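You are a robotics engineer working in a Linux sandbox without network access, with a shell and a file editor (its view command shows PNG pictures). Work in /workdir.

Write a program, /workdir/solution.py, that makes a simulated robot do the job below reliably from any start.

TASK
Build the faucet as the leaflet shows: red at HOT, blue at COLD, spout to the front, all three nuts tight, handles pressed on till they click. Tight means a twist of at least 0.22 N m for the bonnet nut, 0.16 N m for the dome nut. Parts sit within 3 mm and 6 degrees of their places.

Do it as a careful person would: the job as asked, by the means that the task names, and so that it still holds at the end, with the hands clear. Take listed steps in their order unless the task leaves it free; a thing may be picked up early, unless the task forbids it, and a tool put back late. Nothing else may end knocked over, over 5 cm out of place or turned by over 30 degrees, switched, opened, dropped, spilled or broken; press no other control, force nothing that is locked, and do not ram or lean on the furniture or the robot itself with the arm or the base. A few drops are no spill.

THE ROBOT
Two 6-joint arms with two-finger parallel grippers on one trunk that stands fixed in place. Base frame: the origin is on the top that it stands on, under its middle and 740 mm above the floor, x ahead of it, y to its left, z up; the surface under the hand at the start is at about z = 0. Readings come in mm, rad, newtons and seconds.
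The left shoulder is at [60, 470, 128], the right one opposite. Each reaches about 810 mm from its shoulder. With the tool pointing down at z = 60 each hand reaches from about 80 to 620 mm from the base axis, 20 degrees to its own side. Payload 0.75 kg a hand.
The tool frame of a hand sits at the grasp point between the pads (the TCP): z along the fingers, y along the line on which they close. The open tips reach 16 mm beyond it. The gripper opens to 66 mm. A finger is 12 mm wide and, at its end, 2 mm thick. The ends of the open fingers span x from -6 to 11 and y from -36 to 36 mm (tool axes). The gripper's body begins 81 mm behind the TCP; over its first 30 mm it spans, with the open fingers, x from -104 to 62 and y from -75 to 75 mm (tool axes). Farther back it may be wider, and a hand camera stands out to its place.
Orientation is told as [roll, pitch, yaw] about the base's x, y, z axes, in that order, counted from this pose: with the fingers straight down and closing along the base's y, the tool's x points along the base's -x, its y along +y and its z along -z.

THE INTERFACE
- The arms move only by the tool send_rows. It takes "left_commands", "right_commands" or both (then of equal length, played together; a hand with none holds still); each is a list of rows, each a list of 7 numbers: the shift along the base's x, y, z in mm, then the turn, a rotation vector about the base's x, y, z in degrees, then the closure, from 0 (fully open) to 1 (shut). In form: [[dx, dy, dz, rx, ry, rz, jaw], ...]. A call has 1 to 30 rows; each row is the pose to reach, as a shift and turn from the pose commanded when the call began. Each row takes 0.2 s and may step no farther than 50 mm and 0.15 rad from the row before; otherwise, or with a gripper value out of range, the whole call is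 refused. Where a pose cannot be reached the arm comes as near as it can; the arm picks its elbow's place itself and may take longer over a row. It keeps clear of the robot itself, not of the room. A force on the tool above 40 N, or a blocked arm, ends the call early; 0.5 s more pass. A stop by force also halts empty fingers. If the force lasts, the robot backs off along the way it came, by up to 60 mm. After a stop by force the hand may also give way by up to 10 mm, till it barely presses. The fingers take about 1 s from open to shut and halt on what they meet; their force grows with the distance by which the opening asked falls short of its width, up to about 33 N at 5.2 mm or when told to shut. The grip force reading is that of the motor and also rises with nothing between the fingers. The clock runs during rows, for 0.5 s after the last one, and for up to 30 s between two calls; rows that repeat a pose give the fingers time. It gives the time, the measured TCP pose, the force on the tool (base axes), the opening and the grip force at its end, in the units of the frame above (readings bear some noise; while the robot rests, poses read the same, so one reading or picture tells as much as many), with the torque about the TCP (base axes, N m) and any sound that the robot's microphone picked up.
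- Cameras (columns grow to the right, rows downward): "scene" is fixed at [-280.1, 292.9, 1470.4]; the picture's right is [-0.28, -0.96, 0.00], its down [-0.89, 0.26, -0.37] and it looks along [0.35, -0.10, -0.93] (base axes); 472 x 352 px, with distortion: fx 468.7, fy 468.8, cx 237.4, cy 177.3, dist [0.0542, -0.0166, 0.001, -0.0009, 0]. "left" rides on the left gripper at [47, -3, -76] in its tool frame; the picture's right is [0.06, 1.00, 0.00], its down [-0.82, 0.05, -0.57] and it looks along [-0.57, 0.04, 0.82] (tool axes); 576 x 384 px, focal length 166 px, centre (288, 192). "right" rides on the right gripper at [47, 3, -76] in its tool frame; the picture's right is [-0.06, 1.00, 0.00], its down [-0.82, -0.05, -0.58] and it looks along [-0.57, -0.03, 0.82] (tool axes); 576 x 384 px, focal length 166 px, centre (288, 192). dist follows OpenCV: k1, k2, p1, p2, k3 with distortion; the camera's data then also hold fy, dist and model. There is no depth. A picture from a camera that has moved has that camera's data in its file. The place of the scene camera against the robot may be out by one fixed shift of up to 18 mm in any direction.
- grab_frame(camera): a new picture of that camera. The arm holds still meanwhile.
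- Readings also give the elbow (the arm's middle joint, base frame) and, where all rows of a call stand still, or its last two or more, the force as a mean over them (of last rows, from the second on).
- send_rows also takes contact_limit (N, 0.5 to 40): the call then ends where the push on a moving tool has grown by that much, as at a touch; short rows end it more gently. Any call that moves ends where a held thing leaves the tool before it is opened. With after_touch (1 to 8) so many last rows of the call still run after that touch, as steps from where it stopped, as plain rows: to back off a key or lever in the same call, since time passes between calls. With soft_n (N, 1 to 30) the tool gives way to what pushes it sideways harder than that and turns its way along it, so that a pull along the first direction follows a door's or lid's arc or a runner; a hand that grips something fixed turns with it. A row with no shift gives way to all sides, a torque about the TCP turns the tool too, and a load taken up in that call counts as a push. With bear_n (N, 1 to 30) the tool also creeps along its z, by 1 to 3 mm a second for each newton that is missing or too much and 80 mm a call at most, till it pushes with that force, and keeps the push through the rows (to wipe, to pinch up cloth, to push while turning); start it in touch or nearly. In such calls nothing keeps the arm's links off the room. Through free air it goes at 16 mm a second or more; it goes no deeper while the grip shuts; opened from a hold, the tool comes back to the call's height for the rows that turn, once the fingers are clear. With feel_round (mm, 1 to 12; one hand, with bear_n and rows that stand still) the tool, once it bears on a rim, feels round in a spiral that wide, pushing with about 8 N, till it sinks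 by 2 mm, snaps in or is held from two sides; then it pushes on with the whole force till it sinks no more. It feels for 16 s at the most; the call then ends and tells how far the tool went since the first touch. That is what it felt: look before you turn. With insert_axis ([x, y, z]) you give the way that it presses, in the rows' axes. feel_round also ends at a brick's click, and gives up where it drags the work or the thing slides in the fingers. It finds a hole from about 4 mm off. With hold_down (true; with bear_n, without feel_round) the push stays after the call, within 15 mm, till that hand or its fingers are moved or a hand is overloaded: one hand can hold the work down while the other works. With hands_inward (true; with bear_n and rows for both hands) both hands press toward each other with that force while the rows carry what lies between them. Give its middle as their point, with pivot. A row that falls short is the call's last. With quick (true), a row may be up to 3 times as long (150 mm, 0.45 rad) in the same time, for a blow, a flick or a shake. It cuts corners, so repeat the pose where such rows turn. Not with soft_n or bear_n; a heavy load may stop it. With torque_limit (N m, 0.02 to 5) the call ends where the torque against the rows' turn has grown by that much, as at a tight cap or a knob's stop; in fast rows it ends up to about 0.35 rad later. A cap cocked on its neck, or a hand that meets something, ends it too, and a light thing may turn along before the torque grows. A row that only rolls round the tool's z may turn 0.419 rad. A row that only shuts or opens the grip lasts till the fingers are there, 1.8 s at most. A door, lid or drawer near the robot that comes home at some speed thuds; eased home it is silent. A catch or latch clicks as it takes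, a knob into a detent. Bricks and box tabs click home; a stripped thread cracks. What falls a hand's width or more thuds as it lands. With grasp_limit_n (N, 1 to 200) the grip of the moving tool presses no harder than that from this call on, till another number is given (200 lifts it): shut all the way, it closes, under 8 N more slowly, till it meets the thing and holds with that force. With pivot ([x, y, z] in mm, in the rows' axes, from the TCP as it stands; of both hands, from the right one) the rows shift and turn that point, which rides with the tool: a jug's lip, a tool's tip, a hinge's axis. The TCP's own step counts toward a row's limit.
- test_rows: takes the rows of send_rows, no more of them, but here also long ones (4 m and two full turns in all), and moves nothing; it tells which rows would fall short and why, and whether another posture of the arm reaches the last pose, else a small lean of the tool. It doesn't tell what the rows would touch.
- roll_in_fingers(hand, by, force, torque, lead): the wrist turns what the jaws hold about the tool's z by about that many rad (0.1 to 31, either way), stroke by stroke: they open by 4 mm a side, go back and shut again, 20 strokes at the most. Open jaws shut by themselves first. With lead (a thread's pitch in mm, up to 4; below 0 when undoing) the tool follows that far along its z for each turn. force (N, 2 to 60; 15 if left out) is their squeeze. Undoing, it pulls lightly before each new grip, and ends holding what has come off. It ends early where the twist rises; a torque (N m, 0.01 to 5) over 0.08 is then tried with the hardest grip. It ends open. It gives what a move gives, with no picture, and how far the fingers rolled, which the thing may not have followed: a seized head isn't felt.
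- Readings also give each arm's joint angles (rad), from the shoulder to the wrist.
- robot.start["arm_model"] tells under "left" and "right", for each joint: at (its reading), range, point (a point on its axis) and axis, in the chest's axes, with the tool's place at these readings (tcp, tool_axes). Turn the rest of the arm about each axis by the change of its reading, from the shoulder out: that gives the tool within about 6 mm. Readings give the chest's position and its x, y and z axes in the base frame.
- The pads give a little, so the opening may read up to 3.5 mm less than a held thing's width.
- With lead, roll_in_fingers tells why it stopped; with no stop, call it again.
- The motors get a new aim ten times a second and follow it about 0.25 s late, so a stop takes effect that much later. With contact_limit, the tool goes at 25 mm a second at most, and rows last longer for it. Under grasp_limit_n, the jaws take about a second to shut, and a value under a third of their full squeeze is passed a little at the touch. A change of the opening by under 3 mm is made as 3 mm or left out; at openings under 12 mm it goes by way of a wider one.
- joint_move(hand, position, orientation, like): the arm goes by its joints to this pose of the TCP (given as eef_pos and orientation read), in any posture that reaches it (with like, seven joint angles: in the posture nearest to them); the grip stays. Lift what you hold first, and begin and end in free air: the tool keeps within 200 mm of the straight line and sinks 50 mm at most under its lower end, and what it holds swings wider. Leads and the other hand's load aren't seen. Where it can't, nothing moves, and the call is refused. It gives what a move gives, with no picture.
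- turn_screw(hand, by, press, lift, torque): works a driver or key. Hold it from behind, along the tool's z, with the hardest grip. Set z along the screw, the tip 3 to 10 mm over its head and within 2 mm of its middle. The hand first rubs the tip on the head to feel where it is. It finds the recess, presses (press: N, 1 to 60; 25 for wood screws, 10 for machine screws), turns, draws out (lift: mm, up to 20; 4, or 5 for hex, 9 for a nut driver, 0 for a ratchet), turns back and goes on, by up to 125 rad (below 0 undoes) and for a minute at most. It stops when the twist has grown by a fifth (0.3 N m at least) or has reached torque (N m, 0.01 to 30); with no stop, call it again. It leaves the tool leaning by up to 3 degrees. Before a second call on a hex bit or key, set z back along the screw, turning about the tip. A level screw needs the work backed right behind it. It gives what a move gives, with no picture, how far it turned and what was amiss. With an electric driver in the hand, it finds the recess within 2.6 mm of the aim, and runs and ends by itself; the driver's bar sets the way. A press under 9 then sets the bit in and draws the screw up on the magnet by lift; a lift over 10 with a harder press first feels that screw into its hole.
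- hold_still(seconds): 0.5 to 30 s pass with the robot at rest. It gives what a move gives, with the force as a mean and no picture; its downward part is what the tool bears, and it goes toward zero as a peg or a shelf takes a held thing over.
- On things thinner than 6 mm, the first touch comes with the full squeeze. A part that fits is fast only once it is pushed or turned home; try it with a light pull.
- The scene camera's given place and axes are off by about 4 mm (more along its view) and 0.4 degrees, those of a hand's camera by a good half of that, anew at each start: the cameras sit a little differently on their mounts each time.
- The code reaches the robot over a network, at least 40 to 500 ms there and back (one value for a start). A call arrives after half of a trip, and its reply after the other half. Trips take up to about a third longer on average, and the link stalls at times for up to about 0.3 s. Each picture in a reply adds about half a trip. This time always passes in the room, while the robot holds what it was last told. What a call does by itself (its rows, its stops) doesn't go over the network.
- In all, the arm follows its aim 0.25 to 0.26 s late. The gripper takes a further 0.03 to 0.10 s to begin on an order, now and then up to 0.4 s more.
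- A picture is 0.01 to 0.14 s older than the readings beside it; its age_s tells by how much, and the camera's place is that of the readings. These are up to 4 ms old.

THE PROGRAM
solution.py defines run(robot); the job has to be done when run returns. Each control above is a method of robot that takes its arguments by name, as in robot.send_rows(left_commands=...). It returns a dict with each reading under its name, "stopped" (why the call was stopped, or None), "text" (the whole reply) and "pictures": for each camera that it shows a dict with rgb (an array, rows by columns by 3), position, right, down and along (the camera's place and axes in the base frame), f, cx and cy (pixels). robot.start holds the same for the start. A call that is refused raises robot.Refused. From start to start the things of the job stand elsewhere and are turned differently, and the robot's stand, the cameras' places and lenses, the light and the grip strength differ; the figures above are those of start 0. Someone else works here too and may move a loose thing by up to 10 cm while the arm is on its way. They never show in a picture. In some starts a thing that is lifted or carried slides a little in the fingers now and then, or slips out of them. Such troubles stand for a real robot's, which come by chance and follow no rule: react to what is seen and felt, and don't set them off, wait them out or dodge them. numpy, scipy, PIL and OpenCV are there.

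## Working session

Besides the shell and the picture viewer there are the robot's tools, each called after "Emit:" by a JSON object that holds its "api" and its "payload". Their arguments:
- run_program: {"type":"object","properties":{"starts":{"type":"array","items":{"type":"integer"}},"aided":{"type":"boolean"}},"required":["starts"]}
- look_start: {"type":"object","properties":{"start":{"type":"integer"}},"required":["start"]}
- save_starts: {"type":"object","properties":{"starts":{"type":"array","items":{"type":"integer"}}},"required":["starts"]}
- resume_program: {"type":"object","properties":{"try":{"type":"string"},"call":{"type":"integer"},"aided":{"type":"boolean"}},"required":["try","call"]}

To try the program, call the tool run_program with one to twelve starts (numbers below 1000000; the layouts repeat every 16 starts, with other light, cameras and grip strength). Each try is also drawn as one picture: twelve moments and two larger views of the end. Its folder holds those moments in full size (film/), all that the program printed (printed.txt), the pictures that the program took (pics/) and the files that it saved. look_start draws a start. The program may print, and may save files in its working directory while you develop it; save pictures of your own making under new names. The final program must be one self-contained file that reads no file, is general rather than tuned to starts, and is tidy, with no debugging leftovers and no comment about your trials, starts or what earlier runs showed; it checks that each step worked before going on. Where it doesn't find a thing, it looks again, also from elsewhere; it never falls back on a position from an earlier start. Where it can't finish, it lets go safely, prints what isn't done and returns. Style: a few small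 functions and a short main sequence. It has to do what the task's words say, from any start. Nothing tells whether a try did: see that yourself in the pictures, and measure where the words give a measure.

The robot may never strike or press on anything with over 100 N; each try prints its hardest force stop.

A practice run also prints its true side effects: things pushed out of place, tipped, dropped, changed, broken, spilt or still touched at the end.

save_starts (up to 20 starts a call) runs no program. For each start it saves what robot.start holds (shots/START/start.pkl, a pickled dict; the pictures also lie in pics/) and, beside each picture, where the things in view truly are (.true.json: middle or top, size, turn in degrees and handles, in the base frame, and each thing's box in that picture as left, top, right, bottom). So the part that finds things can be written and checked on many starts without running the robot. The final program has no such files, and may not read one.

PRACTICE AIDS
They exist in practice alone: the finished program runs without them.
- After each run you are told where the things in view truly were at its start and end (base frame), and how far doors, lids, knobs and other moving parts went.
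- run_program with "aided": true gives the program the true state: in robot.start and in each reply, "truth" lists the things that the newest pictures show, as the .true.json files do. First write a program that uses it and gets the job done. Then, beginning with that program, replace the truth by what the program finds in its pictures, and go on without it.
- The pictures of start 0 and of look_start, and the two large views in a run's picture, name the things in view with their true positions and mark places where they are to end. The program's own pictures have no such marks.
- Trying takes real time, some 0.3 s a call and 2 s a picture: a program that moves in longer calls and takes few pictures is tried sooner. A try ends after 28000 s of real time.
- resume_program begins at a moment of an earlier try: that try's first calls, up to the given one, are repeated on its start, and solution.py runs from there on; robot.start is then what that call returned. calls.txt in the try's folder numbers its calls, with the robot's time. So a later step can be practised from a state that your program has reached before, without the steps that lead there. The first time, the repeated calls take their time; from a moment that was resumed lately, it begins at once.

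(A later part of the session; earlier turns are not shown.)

```bash
cd /workdir && ls && wc -l src/* && cat build.sh final.sh && cat src/b_arm.py
```

```text
ba.py
ba9.pkl
bak
build.sh
cal
dbg.py
det.py
det2.py
det3.py
dev.py
e1.py
exp.py
f.sh
final.sh
fit9.pkl
fitk.py
fr.py
jt.py
kin.py
lib.py
log.pkl
m1.py
mkworld.py
mock.py
moved.py
off.py
pics
plantest.py
pr.sh
py
rec.py
runs
sfm.py
sfm5.pkl
sfm5.txt
sfm9.pkl
shots
show.py
solution.py
src
start0
stats.py
sub.py
tools.py
toss.py
trace.txt
v
   132 src/a_geometry.py
   181 src/b_arm.py
    95 src/c0_view.py
   138 src/c1_shapes.py
    62 src/c2_models.py
   120 src/c4_fit.py
   172 src/c5_find.py
   104 src/c6_calib.py
   159 src/c7_world.py
    39 src/d_tour.py
   338 src/e_plan.py
   168 src/f_watch.py
   354 src/g_hands.py
   131 src/h_job.py
  2193 total
#!/bin/bash
# ./build.sh [extra files]: lib.py = sources, solution.py = sources + extras
cd /workdir; cat src/*.py > lib.py; cat lib.py "$@" > solution.py
#!/bin/bash
# builds the tidy solution.py (no dev lines)
cd /workdir; cat src/*.py | sed '/#dev$/d' | python3 -c "import sys; print(sys.stdin.read().rstrip())" > solution.py
# --------------------------------------------------------------------- arm

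OPEN = 66.0
FRICTION = np.array([2.5, 11.0, 5.0, 2.5, 2.8, 3.0]) * 1e-3
DEADBAND = np.array([1.2, 2.5, 2.0, 3.0, 3.0, 5.0]) * 1e-3


def droop(q):
    """How far the joints hang from their orders under the arm's weight."""
    return np.array([0.0, 2 + 20 * np.sin(q[1]), 1.5, 0.0, 9.5, 0.0]) * 1e-3


class Arm:
    """One arm, moved in true poses: it allows for its joints' zero errors, sag and friction."""

    def __init__(self, robot, side):
        self.robot, self.side, self.reply = robot, side, robot.start
        self.errors = np.zeros(12)
        self.mount = np.linalg.inv(self.read_pose()) @ camera_frame(robot.start["pictures"][side])
        self.sag, self.friction = np.array([0, 0.005, 0, 0, 0, 0]), FRICTION.copy()
        self.closure, self.table_tint, self.white, self.setbacks = 0.0, None, None, []
        self.resume_from_here()
        self.order = inverse(side, frame(self.reading("eef_pos"), DOWN))

    def reading(self, name):
        return self.reply[f"{self.side}_{name}"]

    def read_pose(self):
        return hand_pose(self.reading("eef_pos"), *np.degrees(self.reading("orientation")))

    def true_mount(self):
        return frame(self.errors[6:9]) @ self.mount @ frame(axes=turn(self.errors[9:]))

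    @property
    def gap(self):
        return self.reading("finger_gap")

    @property
    def shut(self):
        return self.closure == 1

    @property
    def joints(self):
        return self.measured + self.errors[:6]

    @property
    def pose(self):
        return forward(self.side, self.joints)

    @property
    def planned(self):
        return self.aim + self.errors[:6]

    @property
    def goal(self):
        return forward(self.side, self.planned)

    @property
    def lag(self):
        """How far the tool stands above where it was sent."""
        return self.pose[2, 3] - self.goal[2, 3]

    @property
    def twist(self):
        return abs(self.reading("ft_torque")[2])

    @property
    def push(self):
        return self.reading("contact_force")[2]

    def look(self):
        view = View(self, self.robot.grab_frame(camera=self.side)["pictures"][self.side])
        self.measured = view.joints
        self.robot.seen(view)  #dev
        return view

    def resume_from_here(self):
        self.measured = self.aim = inverse(self.side, self.read_pose())
        self.order, self.way = self.measured - droop(self.measured), np.zeros(6)

    def send(self, orders, **options):
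        """Plays joint orders as rows. Returns why the robot stopped, or None."""
        start = forward(self.side, self.order)
        poses = [forward(self.side, order) for order in orders]
        rows = [[*(pose[:3, 3] - start[:3, 3]), *np.degrees(turn_vector(pose[:3, :3] @ start[:3, :3].T)), self.closure]
                for pose in poses]
        self.reply = self.robot.send_rows(**{f"{self.side}_commands": rows}, **options)
        self.order, self.measured = orders[-1], inverse(self.side, self.read_pose())
        stop = self.reply["stopped"] or next((key for key in self.reply if "out of reach" in key), None)
        if stop:
            self.resume_from_here()
        return stop

    def follow(self, path, rest=1, firm=True, **options):
        """Runs through true joint vectors. A firm arm leads each moving joint by its friction."""
        orders, reached = [self.order], self.measured
        for q in path:
            self.aim = q - self.errors[:6]
            moving = (np.abs(self.aim - reached) > DEADBAND) | (not firm)
            self.way = np.where(moving, np.sign(self.aim - reached) * firm, self.way)
            reached = np.where(moving, self.aim, reached)
            order = np.where(moving, self.aim - droop(q) - self.sag + self.way * self.friction, orders[-1])
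            count = int(rows_between(forward(self.side, orders[-1]), forward(self.side, order)) / 1.35) + 1
            orders += list(np.linspace(orders[-1], order, count + 1)[1:])
        orders = orders[1:] + orders[-1:] * rest
        while orders:
            start, count = forward(self.side, self.order), 1
            while count < min(30, len(orders)) and angle_between(forward(self.side, orders[count]), start) < 2.9:
                count += 1
            stop = self.send(orders[:count], **options)
            if stop:
                return stop
            orders = orders[count:]
        return None

    def swing(self, q):
        """Goes to a posture through free air by turning all joints evenly, starting afresh after a stop."""
        for _ in range(4):
            stop = self.follow(joint_path(self.side, self.planned, q), rest=2) or self.check_step()
            if not stop:
                break
        return stop

    def check_step(self):
        """In free air, takes up the orders anew if the tool rests far from where it was sent. Tells if so."""
        if np.linalg.norm((self.pose - self.goal)[:3, 3]) < 16:
            return None
        self.resume_from_here()
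        return "the arm is out of step with its orders"

    def slide(self, pose, step=25.0, **options):
        """Goes to a pose along a straight line."""
        return self.follow(straight_path(self.side, self.goal, pose, step), **options)

    def roll(self, angle, step=0.13, **options):
        """Turns the last joint alone."""
        start = self.planned
        rolls = np.linspace(start[5], angle, int(abs(angle - start[5]) / step) + 2)[1:]
        return self.follow([np.r_[start[:5], roll] for roll in rolls], **options)

    def learn(self):
        """Takes the joints' present lag, in free air, as a lesson on their sag and friction."""
        surprise = (self.measured - self.order - droop(self.measured) - self.sag + self.way * self.friction) * np.abs(self.way)
        self.sag = self.sag + 0.4 * surprise
        self.friction = np.clip(self.friction - 0.12 * surprise * self.way, 0.5 * FRICTION, 2 * FRICTION)

    def settle(self, tolerance=0.9, rounds=5):
        """Nudges the joints until the tool rests where it was sent."""
        for _ in range(rounds):
            self.learn()
            miss = self.goal[:3, 3] - self.pose[:3, 3]
            if np.linalg.norm(miss * [1, 1, 0.4]) < tolerance:
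                break
            self.follow([self.planned])

    def set_gap(self, gap):
        self.closure = float(np.clip(1 - gap / OPEN, 0, 1))
        return self.send([self.order] * 2)


def angle_between(a, b):
    return np.linalg.norm(turn_vector(a[:3, :3] @ b[:3, :3].T))


def rows_between(a, b):
    return max(np.linalg.norm(a[:3, 3] - b[:3, 3]) / 35, angle_between(a, b) / 0.105)


def joint_path(side, start, end):
    """Postures from start to end, close enough together to be rows."""
    poses = [forward(side, q) for q in np.linspace(start, end, 9)]
    return list(np.linspace(start, end, int(8 * max(map(rows_between, poses, poses[1:]))) + 2)[1:])


def straight_path(side, start, end, step):
    shift, spin = end[:3, 3] - start[:3, 3], turn_vector(end[:3, :3] @ start[:3, :3].T)
    count = int(max(np.linalg.norm(shift) / step, np.linalg.norm(spin) / 0.1)) + 1
    return [inverse(side, frame(start[:3, 3] + t * shift, turn(t * spin) @ start[:3, :3]))
            for t in np.arange(1, count + 1) / count]
```

```bash
cd /workdir && cat src/g_hands.py
```

```text
# ------------------------------------------------------- picking and placing

def reach_for(world, part, take):
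    """Brings the open hand down round a part, looking on the way. Returns the part as seen."""
    arm, grasp, rest = take.arm, np.linalg.inv(part.pose) @ take.tool, world.without(part)
    arm.closure = 1 - take.opening / OPEN
    travel(world, arm, backed(take.tool, 50))
    world.forget(part)
    views = []
    for back in (22, 7):
        views.append(arm.look())
        part = see_loose(rest, part, views if part.name == "spout" else views[-1:])
        trace("loose", views[-1], part)  #dev
        if not is_sure(part) and part.score[0] < 0.55:
            must(arm.slide(backed(arm.goal, 25)))
            raise Trouble("it is no longer where it was")
        must(arm.slide(backed(part.pose @ grasp, back), step=10))
    arm.settle(1.2, 3)
    must(arm.slide(part.pose @ grasp, step=3))
    arm.settle(1.4, 2)
    if apply(part.pose, part.shape.points)[:, 2].max() - apply(arm.goal, TIP * UP)[2] < 3.6:
        must(arm.slide(shifted(arm.goal, -4 * UP), step=1.5))
    return part


def holds(arm, name):
    kind = kind_of(name)
    return arm.shut and 0.55 * kind.width < arm.gap < kind.width + kind.slack


def check_hold(arm, name):
    if not holds(arm, name):
        raise Trouble("the fingers do not hold it")


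def grasp_part(world, arm, part):
    """Shuts the fingers on a part, which the other hand then lets go. Returns it in the tool's frame."""
    must(arm.set_gap(0))
    trace("shut", arm)  #dev
    check_hold(arm, part.name)
    if world.other_than(arm).shut:
        let_go(world.other_than(arm), OPEN)
    held = np.linalg.inv(arm.pose) @ part.pose
    return part.moved(shifted(held, [0, -apply(held, kind_of(part.name).pinch)[1], 0]))


def lift_up(world, arm, held):
    """Lifts a gripped part and looks how it sits in the fingers."""
    must(arm.slide(shifted(arm.goal, (50 if held.name == "spout" else 35) * UP), step=8))
    check_hold(arm, held.name)
    see_held(world, arm.look(), held)


def tool_for(held, move, lift=0.0):
    """The tool pose, near the planned one, that brings a held part to a height over its goal."""
    goal, planned, turns = move.aim, move.put.tool[:3, :3], kind_of(held.name).turns
    axes = swivel(planned @ held.axis, goal.axis) @ planned
    if turns < 24:
        spin = heading(goal.pose[:3, :3].T @ axes @ held.pose[:3, 0])
        axes = turn(-wrap(spin, 2 * np.pi / turns) * goal.axis) @ axes
    return frame(goal.at + lift * UP - axes @ held.at, axes)


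def let_go(arm, opening):
    """Eases off, opens the fingers and draws them back."""
    arm.follow([arm.joints], firm=False)
    arm.set_gap(opening)
    must(arm.slide(backed(arm.goal, 50), step=12))


def set_down(world, move, held):
    """Puts a held part on the table: as planned or, if the arm cannot turn it that way, as it hangs in the fingers.

    A part that does not stand upright may roll or tip, and has to be found anew."""
    arm = move.put.arm
    if any(posture(arm.side, tool_for(held, move, lift)) is None for lift in (40, 0)):
        pose = move.put.tool @ held.pose
        move.goal = held.moved(shifted(pose, -apply(pose, held.shape.points)[:, 2].min() * UP))
    travel(world, arm, tool_for(held, move, 40), held)
    check_hold(arm, held.name)
    see_held(world, arm.look(), held)
    must(arm.slide(tool_for(held, move, 9), step=12))
    arm.settle(2, 2)
    for lift in (4, 1, -2):
        must(arm.slide(tool_for(held, move, lift), step=1.5))
        if arm.pose[2, 3] < tool_for(held, move, 0.5)[2, 3]:
            break
    trace("set down", arm)  #dev
    check_hold(arm, held.name)
    part = held.moved(shifted(move.goal.pose, (apply(arm.pose, held.at) - move.goal.at) * [1, 1, 0]))
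    world.loose.append(part)
    let_go(arm, move.put.opening)
    if part.axis[2] < 0.99:
        world.forget(part)


def check_carry(world, move, held):
    """Looks how the part sits in the fingers and where the base is. Returns the part's offset from its aim."""
    view, place = move.put.arm.look(), np.linalg.inv(world.base.pose) @ move.goal.pose
    check_hold(move.put.arm, held.name)
    watch_base(world, view, held.moved(view.tool @ held.pose))
    see_held(world, view, held)
    move.goal.pose = world.base.pose @ place
    trace("offset", apply(view.tool, held.at) - move.aim.at)  #dev
    return apply(view.tool, held.at) - move.aim.at


def line_up(world, move, held):
    """Brings a held part from above its place to rest just over the close fit, by sight."""
    arm, kind = move.put.arm, kind_of(held.name)
    check_carry(world, move, held)
    if kind.clear > kind.entry:
        must(arm.slide(tool_for(held, move, kind.clear + 6 - kind.home)))
        arm.settle(2, 2)
    for _ in range(3):
        must(arm.slide(tool_for(held, move, kind.entry + 4 - kind.home), step=6))
        arm.settle(0.7, 4)
        if np.hypot(*check_carry(world, move, held)[:2]) < 1:
            break


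def rock(arm):
    """Circles the tool, wider and wider, until what it holds sinks in. Returns whether it did."""
    centre = arm.goal
    for radius in (1.5, 2.5, 3.5):
        must(arm.follow([inverse(arm.side, shifted(centre, radius * out)) for out in (*circle(8), np.zeros(3))]))
        trace("rock", arm)  #dev
        if arm.lag < 2.5:
            return True
    return False


def has_swivelled(world, arm, spout):
    """Whether the held spout's hub is seen to stay behind as the hand goes down."""
    see_held(world, arm.look(), spout)
    return (arm.pose @ spout.pose)[2, 0] < -0.1


def lower(world, move, held):
    """Lowers a held part over its place for as long as it goes and the hand has room."""
    arm, kind, spout = move.put.arm, kind_of(held.name), held.name == "spout"
    lifts = [*np.arange(kind.entry - kind.home, max(kind.entry - kind.home - 10, 0), -3.0)]
    lowest, gap, home = kind.caught - kind.home - 10 if spout else 0, arm.gap, tool_for(held, move)
    for lift in (*lifts, *np.linspace(lifts[-1], lowest, int((lifts[-1] - lowest) / 6) + 2)[1:]):
        pose = shifted(home, lift * UP)
        if kind.home + lift < kind.caught - 4 and room_around(world, arm.side, [inverse(arm.side, pose)], arm.gap).min() < -1:
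            break
        must(arm.slide(pose, step=2))
        trace("lower", arm)  #dev
        if abs(arm.gap - gap) > 1 or (spout and has_swivelled(world, arm, held)):
            break
        if arm.lag > 3.5 and (kind.home + lift + arm.lag < kind.caught + 0.5 or not rock(arm)):
            break


def put_on(world, move, held):
    """Puts a held part on the base, and lets go once it is caught there."""
    arm, kind, spout = move.put.arm, kind_of(held.name), held.name == "spout"
    travel(world, arm, tool_for(held, move, kind.clear + 16 - kind.home), held)
    for attempt in range(4):
        move.dip = (0.04 + 0.015 * attempt) * spout
        line_up(world, move, held)
        lower(world, move, held)
        offset = check_carry(world, move, held)
        if kind.home + offset[2] < kind.caught + 1.5 and np.hypot(*offset[:2]) < (8 if spout else 3):
            world.mounted.append(move.goal)
            return let_go(arm, move.put.opening)
        must(arm.slide(shifted(arm.goal, (kind.clear + 14 - kind.home - offset[2] + arm.lag) * UP), step=5))
    raise Trouble("it does not go on")


def hand_over(world, move, held, receive):
    """Offers a held part to the other hand, which takes it and stands it on the table."""
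    arm, grasp = move.put.arm, np.linalg.inv(move.goal.pose) @ receive.tool
    travel(world, arm, move.put.tool, held)
    check_hold(arm, held.name)
    see_held(world, arm.look(), held)
    part = held.moved(arm.pose @ held.pose)
    receive.tool = part.pose @ grasp
    onward = way_out(world, part, receive)
    if onward.goal is part:
        raise Trouble("there is no place to stand it")
    world.loose.append(part)
    try:
        carry(world, part, onward, set_down)
    finally:
        world.loose[:] = [thing for thing in world.loose if thing is not part]


def put_aside(world, part, take, held):
    """Frees the hand of a part after a mishap: on open table if it can, or else on whatever is under it."""
    arm = take.arm
    for _ in range(3):
        if holds(arm, part.name):
            arm.setbacks.append(arm.pose)
            arm.slide(shifted(arm.goal, 30 * UP), step=6)
            see_held(world, arm.look(), held)
            with suppress(Trouble):
                set_down(world, way_out(world, part, take), held)
    if holds(arm, part.name):
        arm.slide(shifted(arm.goal, -apply(arm.goal @ held.pose, held.shape.points)[:, 2].min() * UP), step=5, contact_limit=8)


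def carry(world, part, move, deliver):
    """Picks a part up and has it delivered. After a mishap the hand is left empty."""
    arm, held = move.take.arm, None
    part = reach_for(world, part, move.take)
    try:
        held = grasp_part(world, arm, part)
        lift_up(world, arm, held)
        deliver(world, move, held)
    except Trouble:
        if held and holds(arm, part.name):
            put_aside(world, part, move.take, held)
        elif arm.shut and deliver is put_on and np.hypot(*(arm.pose - move.put.tool)[:2, 3]) < 30:
            world.mounted.append(move.goal)
        if arm.shut:
            world.last_seen[part.name] = arm.pose[:3, 3]
            let_go(arm, min(max(move.take.opening, arm.gap + 8), OPEN))
        raise


def pull_clear(world, part):
    """Drags a part that lies too close to something for a proper grasp toward open table."""
    rest, skin = world.without(part), apply(part.pose, part.shape.points)
    middle = apply(part.pose, kind_of(part.name).pinch) if part.name == "spout" else part.middle
    shift = max(45 * circle(16), key=lambda shift: np.minimum(rest.depth(np.linspace(middle, middle + shift, 5)), 50).mean()
                - 0.1 * np.linalg.norm(middle + shift - [300, 100, 0]))
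    tips = frame([*middle[:2], skin[:, 2].min() + 4])
    try:
        drag(world, [tips @ frame(axes=turn_z(yaw) @ turn_y(pitch)) @ fingertips_at((0, 0, 0), 0)
                     for yaw in YAWS for pitch in (-0.4, 0, 0.4)], min(2 * part.shape.size + 8, OPEN), frame(shift))
    finally:
        world.forget(part)


def bring(world, goal):
    """Makes one move of a part toward its goal on the base, finding the part first if need be."""
    while world.missing(goal.name):
        search(world, goal.name)
    part = max((part for part in world.loose if part.name == goal.name), key=lambda part: part.at[1])
    if upside_down(part):
        move, receive = plan_hand_over(world, part)
        deliver = partial(hand_over, receive=receive)
    else:
        move = plan_move(world, part, goal)
        deliver = put_on if move and move.goal is goal else set_down
    if not move:
        return pull_clear(world, part)
    trace("move", goal.name, move)  #dev
    carry(world, part, move, deliver)


# ------------------------------------------- screwing, pressing and shifting

PITCH = 1.5


def free_rolls(world, arm, pose, gap):
    """The widest range through which the hand can roll at an upright tool pose."""
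    q, rolls = inverse(arm.side, pose), np.linspace(-2.85, 2.85, 39)
    free = room_around(world, arm.side, [np.r_[q[:5], roll] for roll in rolls], gap).min(1) > 0
    free &= within_limits(np.r_[q[:5], 0]) and q[2] > STRETCHED
    runs = [[roll for roll, _ in run] for ok, run in itertools.groupby(zip(rolls, free), key=lambda pair: pair[1]) if ok]
    widest = max(runs, key=len, default=[0.0])
    return widest[0], widest[-1]


def wind_up(arm, torque):
    """Turns on in small steps for as long as the twist builds up. Returns whether it reached the torque."""
    for count in range(12):
        arm.roll(min(arm.planned[5] + 0.018, 3.03), firm=False, rest=2)
        trace("wind", arm)  #dev
        if arm.twist > torque or (count >= 2 and arm.twist < 0.13):
            break
    return arm.twist > torque


def stroke(arm, brisk, end, torque):
    """Turns what the fingers hold, slowly from one wrist angle on, up to another. Returns whether it got tight."""
    for angle, step in ((min(brisk, end), 0.13), (end, 0.05)):
        while arm.planned[5] < angle - 0.01:
            if (arm.roll(angle, step, firm=False, torque_limit=0.15) or arm.twist > 0.15) and wind_up(arm, torque):
                return True
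    return False


def tighten(world, nut, lift):
    """Screws a nut down from a height over its place, stroke by stroke. Returns whether it took its torque."""
    kind, turned, needed = kind_of(nut.name), 0.0, lift / PITCH * 2 * np.pi
    opening = kind.width + 12

    def grip_pose():
        return frame(nut.at + (TIP + 3.5 + max((needed - turned) * PITCH / (2 * np.pi) - 2, 1)) * UP, DOWN)

    arm = max(world.arms, key=lambda arm: np.ptp(free_rolls(world, arm, grip_pose(), opening)))
    start, end = free_rolls(world, arm, grip_pose(), opening)
    if end - start < 0.5:
        raise Trouble("there is no room to turn it")
    arm.closure = 1 - opening / OPEN
    travel(world, arm, backed(forward(arm.side, np.r_[inverse(arm.side, grip_pose())[:5], start]), 40))
    tight = False
    while not tight and turned < needed + 15:
        must(arm.roll(start))
        watch_base(world, arm.look())
        must(arm.slide(forward(arm.side, np.r_[inverse(arm.side, grip_pose())[:5], start]), step=8))
        arm.settle(1.1, 3)
        must(arm.set_gap(0))
        trace("stroke grip", arm)  #dev
        if not holds(arm, nut.name):
            break
        tight = stroke(arm, start + needed - turned - 5, end, kind.torque)
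        turned += arm.joints[5] - start
        trace("stroke", arm, turned)  #dev
        arm.follow([arm.joints], firm=False)
        arm.set_gap(opening)
    let_go(arm, opening)
    return tight


def press(world, part, lift, force):
    """Presses a part down with the fingertips until it clicks or the push has grown by the force. Returns whether it clicked."""
    top, gap = kind_of(part.name).top
    routes = [[fingertips_at(part.at + (top + by) * UP, yaw) for by in (lift + 25, lift + 6, 4)] for yaw in YAWS]
    arm, (high, near, home) = easiest(world.without(part), routes, gap)
    arm.closure = 1 - gap / OPEN
    travel(world, arm, high)
    must(arm.slide(near))
    arm.settle(1, 3)
    limit, clicked, stop = min(arm.push + force, 36), False, None
    while not (clicked or stop) and arm.push < limit and arm.lag < force and arm.pose[2, 3] > home[2, 3] - 12:
        stop = arm.slide(shifted(arm.goal, (-3 if arm.push < limit - 12 else -1.5) * UP), step=1.6)
        trace("press", arm)  #dev
        clicked = any(sound in str(arm.reply.get("heard")) for sound in ("click", "snap"))
    must(arm.slide(high, step=8))
    return clicked


def drag(world, tools, opening, change):
    """Grips a thing by the easiest of some tool poses and moves it over its support. Returns how far the hand came."""
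    arm, (tool, high, _) = easiest(world, [[tool, backed(tool, 60), backed(change @ tool, 60)] for tool in tools], opening)
    arm.closure = 1 - opening / OPEN
    travel(world, arm, high)
    must(arm.slide(tool, step=10))
    arm.settle(1.2, 3)
    must(arm.set_gap(0))
    start = arm.pose
    arm.slide(change @ start, step=2)
    trace("drag", arm)  #dev
    shift = (arm.pose - start)[:3, 3] * [1, 1, 0]
    let_go(arm, opening)
    return shift
```

```bash
cd /workdir && cat src/e_plan.py
```

```text
# ---------------------------------------------------------------- planning

TIP = 17.0
TIGHT = 15.0  # the least cost of a pose in which the hand may graze something
YAWS = np.radians(range(0, 360, 15))
# Cross-sections of a finger: tool z, back and front x, inner and outer distance from its pad.
FINGER_LEVELS = np.array([(-70, -22, 24, 5, 42), (-45, -28, 28, 4, 24), (-20, -19, 18, 1, 19), (0, -8, 14, 0, 9), (TIP, -3, 8, 0, 2)])
HAND_BOXES = [((-20, 20), (-75, 75), (-98, -75)), ((30, 62), (-9, 9), (-90, -72)), ((-120, -35), (-22, 22), (-135, -95))]


@lru_cache(64)
def hand_points(gap):
    """Points on the hand, in its tool frame, each with the room that it needs."""
    rows = []
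    for z in (TIP, 12, 6, 0, -8, -16, -25, -35, -45, -57, -70):
        back, front, inner, outer = (np.interp(z, FINGER_LEVELS[:, 0], column) for column in FINGER_LEVELS[:, 1:].T)
        rows += [(x, sign * (gap / 2 + out), z, 1 + (TIP - z) / 15)
                 for x in (back, (back + front) / 2, front) for out in (inner, outer) for sign in (-1, 1)]
    for xs, ys, zs in HAND_BOXES:
        xs, ys = (np.linspace(low, high, int((high - low) / 20) + 2) for low, high in (xs, ys))
        rows += [(x, y, z, 8) for x in xs for y in ys for z in zs]
    return np.array(rows + [(0, 0, z, 48) for z in (-135, -170, -HAND_LENGTH)])


def posture(side, pose):
    """The joint angles for a tool pose, or None where the arm cannot take it."""
    q = inverse(side, pose)
    return q if within_limits(q) and q[2] > STRETCHED else None


def room_around(world, side, postures, gap, held=None):
    """For each posture, the room that is left at each point of the arm and of what it holds."""
    hand = hand_points(round(gap))
    if held:
        skin = apply(held.pose, held.shape.points[::len(held.shape.points) // 80])
        hand = np.vstack([hand, np.column_stack([skin, np.ones(len(skin))])])
    tools = np.array([forward(side, q) for q in postures])
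    elbows = SHOULDERS[side] + np.array([turn_z(q[0]) @ turn_y(q[1]) @ UPPER_ARM for q in postures])[:, None]
    wrists = (tools[:, :3, 3] - HAND_LENGTH * tools[:, :3, 2])[:, None]
    points = np.concatenate([hand[:, :3] @ np.swapaxes(tools[:, :3, :3], 1, 2) + tools[:, None, :3, 3],
                             elbows + np.linspace(0, 0.85, 6)[:, None] * (wrists - elbows),
                             elbows + np.array([[0.15], [0.3], [0.45]]) * (SHOULDERS[side] - elbows)], axis=1)
    room = np.minimum(world.depth(points), points[..., 2]) - np.r_[hand[:, 3], 61, 52, 45, 45, 45, 45, 61, 58, 55]
    return np.hstack([room, room_at_shoulder(side, tools)])


def room_at_shoulder(side, tools):
    """How far the fingers' roots stay outside the space that an arm keeps free round its own foot."""
    roots = np.array([apply(tool, [(0, 31, -43), (0, -31, -43)]) for tool in tools]) - SHOULDERS[side] * [1, 1, 0]
    return np.hypot(np.maximum(np.hypot(roots[..., 0], roots[..., 1]) - 76, 0), np.maximum(roots[..., 2] - 75, 0)) - 76


def tilt(axis):
    """The angle between a direction and the upright."""
    return np.arccos(np.clip(axis[2], -1, 1))


def bad_omen(arm, pose):
    """How much a tool pose resembles those in which the arm has had a mishap."""
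    return sum(max(6 - 8 * angle_between(pose, other) - 0.04 * np.linalg.norm((pose - other)[:3, 3]), 0) for other in arm.setbacks)


def awkwardness(world, arm, routes, gap):
    """For each list of tool poses, how tight, far out and slanted it is; infinite where it cannot be done."""
    costs = np.full(len(routes), np.inf)
    postures = [[posture(arm.side, pose) for pose in route] for route in routes]
    able = [k for k, route in enumerate(postures) if all(q is not None for q in route)]
    if able:
        postures = np.array([postures[k] for k in able])
        room = room_around(world, arm.side, postures.reshape(-1, 6), gap).reshape(len(able), -1)
        stretch = np.maximum(1 - postures[..., 2].min(1), 0) ** 2
        slant = np.array([tilt(-routes[k][0][:3, 2]) for k in able])
        costs[able] = np.sqrt(np.exp(-np.maximum(room, 0) / 3).sum(1)) + 8 * stretch + 4 * slant + 3 * slant ** 2
        costs[able] += [bad_omen(arm, routes[k][0]) for k in able]
        costs[able] += 10 * np.maximum(0.2 - np.minimum(postures - JOINT_LOW, JOINT_HIGH - postures).min((1, 2)), 0)
        costs[able] += np.select([room.min(1) > 0, room.min(1) > -2.5], [0, TIGHT - 6 * room.min(1)], np.inf)
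    return costs


def easiest(world, routes, gap, drawbacks=0):
    """The arm and the route, of those given, that need the least effort."""
    options = [(cost + 0.12 * np.abs(inverse(arm.side, route[0]) - arm.planned).sum(), arm, route) for arm in world.arms
               for cost, route in zip(awkwardness(world, arm, routes, gap) + drawbacks, routes)]
    cost, arm, route = min(options, key=lambda option: option[0])
    if cost == np.inf:
        raise Trouble("no hand can get there")
    return arm, route


def fingertips_at(point, yaw):
    """The upright tool pose that has the middle of its fingertips at a point."""
    return frame(point, turn_z(yaw) @ DOWN) @ frame((-2.5, 0, -TIP))


def backed(pose, by):
    """The tool pose drawn back along its fingers."""
    return pose @ frame(-by * UP)


@dataclass
class Kind:
    """How a kind of part is recognised, gripped and put on."""
    least_merit: float  # what its edges and paints must reach in a picture
    pinch: tuple        # the point of it that goes between the pads
    width: float        # its width there
    clear: float        # its foot's height on the base: free of all that stands up,
    entry: float        # where the close fit begins,
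    caught: float       # where it can no longer fall off,
    home: float         # and in its place
    top: tuple          # the height of its top and the opening with which the fingertips press there
    turns: int = 24     # in how many turns about its axis it is right
    torque: float = 0.0
    slack: float = 6.0  # by how much wider the fingers may find it


KINDS = {
    "cartridge": Kind(0.12, (0, 0, 27), 16, 75, 75, 67, 60, (49, 0)),
    "bonnet nut": Kind(0.33, (0, 0, 9), 34, 109, 85, 74, 66, (16, 22), torque=0.32),
    "bell cover": Kind(0.34, (0, 0, 13), 46, 109, 74, 65, 60, (28, 25)),
    "bearing ring": Kind(0.5, (0, 0, 2), 39, 126, 115, 80, 66, (4, 29)),
    "spout": Kind(0.3, (72, 0, 34), 16, 126, 115, 101, 70, (43, 28), 1),
    "dome nut": Kind(0.36, (0, 0, 8.5), 39, 126, 126, 124, 113.5, (22, 0), torque=0.26),
    "handle": Kind(0.25, (0, 0, 20), 30, 109, 109, 100, 92, (26, 5), 4, slack=18),
}


def kind_of(name):
    return KINDS[name.removeprefix("hot ").removeprefix("cold ")]


def upside_down(part):
    return part.axis[2] < -0.7 and part.name != "spout"


def pinching(part, pitch):
    """The tool pose, in a round part's frame, that takes it across its x axis with the fingers pitched from its top."""
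    pinch = np.array(kind_of(part.name).pinch)
    past = 10.5 - pinch[2] if upside_down(part) else 14 if "handle" in part.name else 5
    return frame(pinch, turn_y(pitch) @ DOWN) @ frame((-2 * ("handle" in part.name), 0, past - TIP))


def spout_grasps():
    """Grasps on the pipe. Those from which the camera looks along it, and so cannot place the hub, are less good."""
    for roll, pitch, flip, reach in itertools.product(range(-120, 121, 15), (-25, 0, 25), (0, np.pi), (TIP, 9)):
        axes = turn(np.radians(roll) * PIPE) @ turn_y(np.radians(pitch)) @ turn_z(flip) @ DOWN
        tool = frame(KINDS["spout"].pinch, axes) @ frame((reach - TIP) * UP)
        aslant = np.arccos(abs(unit(apply(tool, (47, 0, -76)) - 21 * UP) @ unit(KINDS["spout"].pinch - 21 * UP)))
        yield [tool], (TIP - reach) / 10 + 20 * max(0.5 - aslant, 0)


def grasps(part):
    """Tool poses in the part's frame, in groups that differ only by the part's symmetry, each with its drawback."""
    if part.name == "spout":
        return list(spout_grasps())
    turns = kind_of(part.name).turns
    first = np.pi / 4 if turns == 4 else heading(part.pose[2, :2]) if abs(part.axis[2]) < 0.97 else 0
    spins = first + np.arange(turns) * 2 * np.pi / turns
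    return [([frame(-lower * UP, turn_z(spin)) @ pinching(part, np.radians(pitch)) for spin in spins], lower / 10)
            for pitch in range(0, 360, 15) for lower in ((0, 19) if "cartridge" in part.name else (0,))]


@dataclass
class Grip:
    arm: Arm
    group: int
    tool: np.ndarray
    opening: float
    cost: float


def off_the_floor(world, tools, opening):
    """The tool poses, each raised a little where its fingertips would come too near what the part lies on."""
    tips = np.array([apply(tool, hand_points(round(opening))[:24, :3]) for tool in tools]).reshape(-1, 24, 3)
    slabs = [world.board.distance(tips), world.base.distance(tips), tips[..., 2]]
    heights = np.min(slabs, axis=0).min(1)
    return [shifted(tool, np.clip(max(min(3.5 - height, 4), 1.5 - height), 0, 7) * UP) for tool, height in zip(tools, heights)]


def grips(world, part, lift=45.0):
    """The best grip on a part for each arm and each group of grasps that has one."""
    kind, found = kind_of(part.name), {}

    def cost_of(*key):
        return found[key].cost if key in found else np.inf

    options = [(number, part.pose @ grasp, drawback) for number, (group, drawback) in enumerate(grasps(part)) for grasp in group]
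    options = [(number, tool, drawback) for number, tool, drawback in options
               if tool[2, 2] < -0.3 and (abs(tool[2, 1]) < 0.3 or part.name == "spout")]
    for arm, margin in itertools.product(world.arms, (24, 16, 10, 6)):
        opening = min(kind.width + margin + 5 * upside_down(part), OPEN)
        untried = [(number, tool, drawback) for number, tool, drawback in options
                   if cost_of(arm, number) > TIGHT and posture(arm.side, tool) is not None]
        tools = off_the_floor(world, [tool for _, tool, _ in untried], opening)
        routes = [[tool, backed(tool, 20), backed(tool, 50), shifted(tool, lift * UP)] for tool in tools]
        for (number, _, drawback), tool, cost in zip(untried, tools, awkwardness(world, arm, routes, opening)):
            nip = max(4 - world.fittings.distance(apply(tool, hand_points(kind.width)[:12, :3])).min(), 0)
            grip = Grip(arm, number, tool, opening, cost + drawback + 2 * nip + 20 / margin)
            if grip.cost < cost_of(arm, number):
                found[arm, number] = grip
    return found


@dataclass
class Move:
    """One carrying of a part: the grip at its start, the part at its end and the grip there."""
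    take: Grip
    goal: Thing
    put: Grip
    dip: float = 0.0

    @property
    def aim(self):
        """The goal, tipped down about the pinch: the spout swivels up from there to its post's middle as it meets the rim."""
        return self.goal.moved(self.goal.pose @ frame((self.dip * kind_of(self.goal.name).pinch[2], 0, 0), turn_y(-self.dip)))

    @property
    def cost(self):
        return self.take.cost + self.put.cost


def best_move(taking, goal, putting):
    moves = [Move(taking[key], goal, putting[key]) for key in taking if key in putting]
    return min(moves, key=lambda move: move.cost, default=None)


def free_places(world, part):
    """The part as it could be set down on open stretches of the table, upright or in its present attitude."""
    spots = plane_grid([140, -120, 5], [0, 20, 0], [20, 0, 0], 27, 18).reshape(-1, 3)
    merit = np.minimum(world.depth(spots), 65) - 0.05 * np.linalg.norm(spots - [250, 0, 0], axis=1)
    attitudes = [turn_z(yaw) @ part.pose[:3, :3] for yaw in YAWS[::3] if part.axis[2] < 0.9]
    if part.name != "spout":
        attitudes.append(np.eye(3))
    attitudes = attitudes or [turn_z(yaw) @ turn_y(np.radians(SPOUT_NOD)) for yaw in YAWS[::3]]
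    for _ in range(8):
        spot = spots[merit.argmax()]
        merit[np.linalg.norm(spots - spot, axis=1) < 70] = -np.inf
        for axes in attitudes:
            at = (spot - axes @ kind_of(part.name).pinch) * [1, 1, 0] - (part.shape.points @ axes[2]).min() * UP
            if world.depth(apply(frame(at, axes), part.shape.points[::9])).min() > 12:
                yield part.moved(frame(at, axes))


def plan_move(world, part, goal):
    """The next move that brings a part to its goal on the base: straight there, or by way of a better place."""
    kind, rest = kind_of(part.name), world.without(part)
    caught = goal.moved(shifted(goal.pose, (kind.caught - kind.home) * UP))
    taking = grips(world, part)
    putting = {key: grip for key, grip in grips(rest.holding(caught), caught, kind.clear - kind.caught + 12).items()
               if apply(np.linalg.inv(grip.tool), caught.at)[0] < 20}
    direct = best_move(taking, goal, putting)
    options = [(direct.cost, direct)] if direct else []
    if not direct or direct.cost > 10:
        for place in free_places(rest, part):
            there = grips(rest.holding(place), place)
            first, second = best_move(taking, place, there), best_move(there, goal, putting)
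            if first and second:
                options.append((first.cost + second.cost - 3, first))
    return min(options, key=lambda option: option[0], default=(np.inf, None))[1]


def way_out(world, part, take):
    """The move that sets a gripped part down on an open stretch of the table, or else where it was."""
    moves = [best_move({(take.arm, take.group): take}, place, grips(world.holding(place), place)) for place in free_places(world, part)]
    return min(filter(None, moves), key=lambda move: move.cost, default=Move(take, part, take))


def plan_hand_over(world, part):
    """The move that offers an upside-down part to the other hand, top first, and that hand's grip on it."""
    options = []
    for take in sorted(grips(world, part).values(), key=lambda grip: grip.cost)[:4]:
        taker, grasp = world.other_than(take.arm), np.linalg.inv(part.pose) @ take.tool
        opening = min(kind_of(part.name).width + 24, OPEN)
        for x, spin, quarter in itertools.product((260, 340, 420), YAWS[::2], (0, np.pi)):
            place = part.moved(frame((x, 0, 260), swivel(UP, SHOULDERS[taker.side] * [0, 1, 0]) @ turn_z(spin)))
            tools = place.pose @ grasp, place.pose @ frame(axes=turn_z(heading(grasp[:, 1]) + quarter)) @ pinching(place, 0)
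            put, receive = (Grip(arm, 0, tool, opening, awkwardness(world, arm, [[tool, backed(tool, 55)]], opening)[0])
                            for arm, tool in zip((take.arm, taker), tools))
            options.append((take.cost + put.cost + receive.cost, Move(take, place, put), receive))
    cost, move, receive = min(options, key=lambda option: option[0], default=(np.inf, None, None))
    return (move, receive) if cost < np.inf else (None, None)


def above(side, pose, height):
    """The posture at a height over a pose, drawn in as far as the arm needs."""
    pose = shifted(pose, max(height - pose[2, 3], 0) * UP)
    wrist = pose[:3, 3] - HAND_LENGTH * pose[:3, 2] - SHOULDERS[side]
    farthest = np.sqrt(max(597 ** 2 - wrist[2] ** 2, 1))
    return inverse(side, shifted(pose, min(farthest / np.hypot(*wrist[:2]) - 1, 0) * wrist * [1, 1, 0]))


def plan_path(world, arm, pose, held=None):
    """Postures that lead to a pose clear of all things, as low as that allows."""
    start, end, best = arm.planned, inverse(arm.side, pose), (-np.inf, None)
    middle = inverse(arm.side, PARKED[arm.side])
    for via, height in itertools.product(([], [np.r_[(start[0] + end[0]) / 2, middle[1:5], (start[5] + end[5]) / 2]]),
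                                         (0, 110, 150, 190, 240, 300)):
        stops = [start, above(arm.side, arm.goal, height), *via, above(arm.side, pose, height), end]
        if all(np.all((q > JOINT_LOW - 0.1) & (q < JOINT_HIGH + 0.1)) for q in stops[1:]):
            legs = [joint_path(arm.side, a, b) + [b] for a, b in zip(stops, stops[1:]) if np.abs(b - a).max() > 1e-3]
            path = [q for leg in legs for q in leg] or [end]
            checked = [start, *(q for a, b in zip([start] + path, path) for q in ((a + b) / 2, b))]
            room = room_around(world, arm.side, checked, max(arm.gap, OPEN * (1 - arm.closure)), held).min(1)
            places = np.array([forward(arm.side, q)[:3, 3] for q in checked])
            wanted = np.min([room[k] - 1 + 0.2 * np.linalg.norm(places - places[k], axis=1) for k in (0, -1)], axis=0)
            spare = (room - np.minimum(wanted, 18)).min()
            if spare >= 0:
                return path
            if room.min() >= min(0, room[0] - 1, room[-1] - 1):
                best = max(best, (spare, path), key=lambda pair: pair[0])
    if best[1] is None:
        raise Trouble("the arm's way is blocked")
    return best[1]


def let_down(world, arm, path, held):
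    """A path for carrying: slower, and let down to just over what lies under it, so that a part that slips does not fall far."""
    path = np.array([arm.planned, *path])
    tools = np.array([forward(arm.side, q) for q in path])
    lows = tools[:, 2, 3].copy()
    for k in range(1, len(path) - 1):
        for sink in np.arange(apply(tools[k] @ held.pose, held.shape.points)[:, 2].min() - 32, 0, -12)[::-1]:
            q = posture(arm.side, shifted(tools[k], -sink * UP))
            if q is None or np.abs(q - path[k]).max() > 1.5 or room_around(world, arm.side, [q], arm.gap, held).min() < 14:
                break
            lows[k] = tools[k, 2, 3] - sink
    ways = np.cumsum([0] + [np.linalg.norm((a - b)[:2, 3]) + 120 * angle_between(a, b) for a, b in zip(tools, tools[1:])])
    heights = (lows - 1.2 * np.maximum(np.abs(ways - ways[:, None]) - 35, 0)).max(1)
    low_path, last = [], tools[0]
    for q, tool, height in list(zip(path, tools, heights))[1:]:
        if height < tool[2, 3]:
            tool = shifted(tool, (height - tool[2, 3]) * UP)
            q = inverse(arm.side, tool)
        if rows_between(last, tool) > 0.01:
            low_path += list(np.linspace([path[0], *low_path][-1], q, int(np.linalg.norm((tool - last)[:3, 3]) / 26) + 2)[1:])
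            last = tool
    return low_path + [path[-1]]
```

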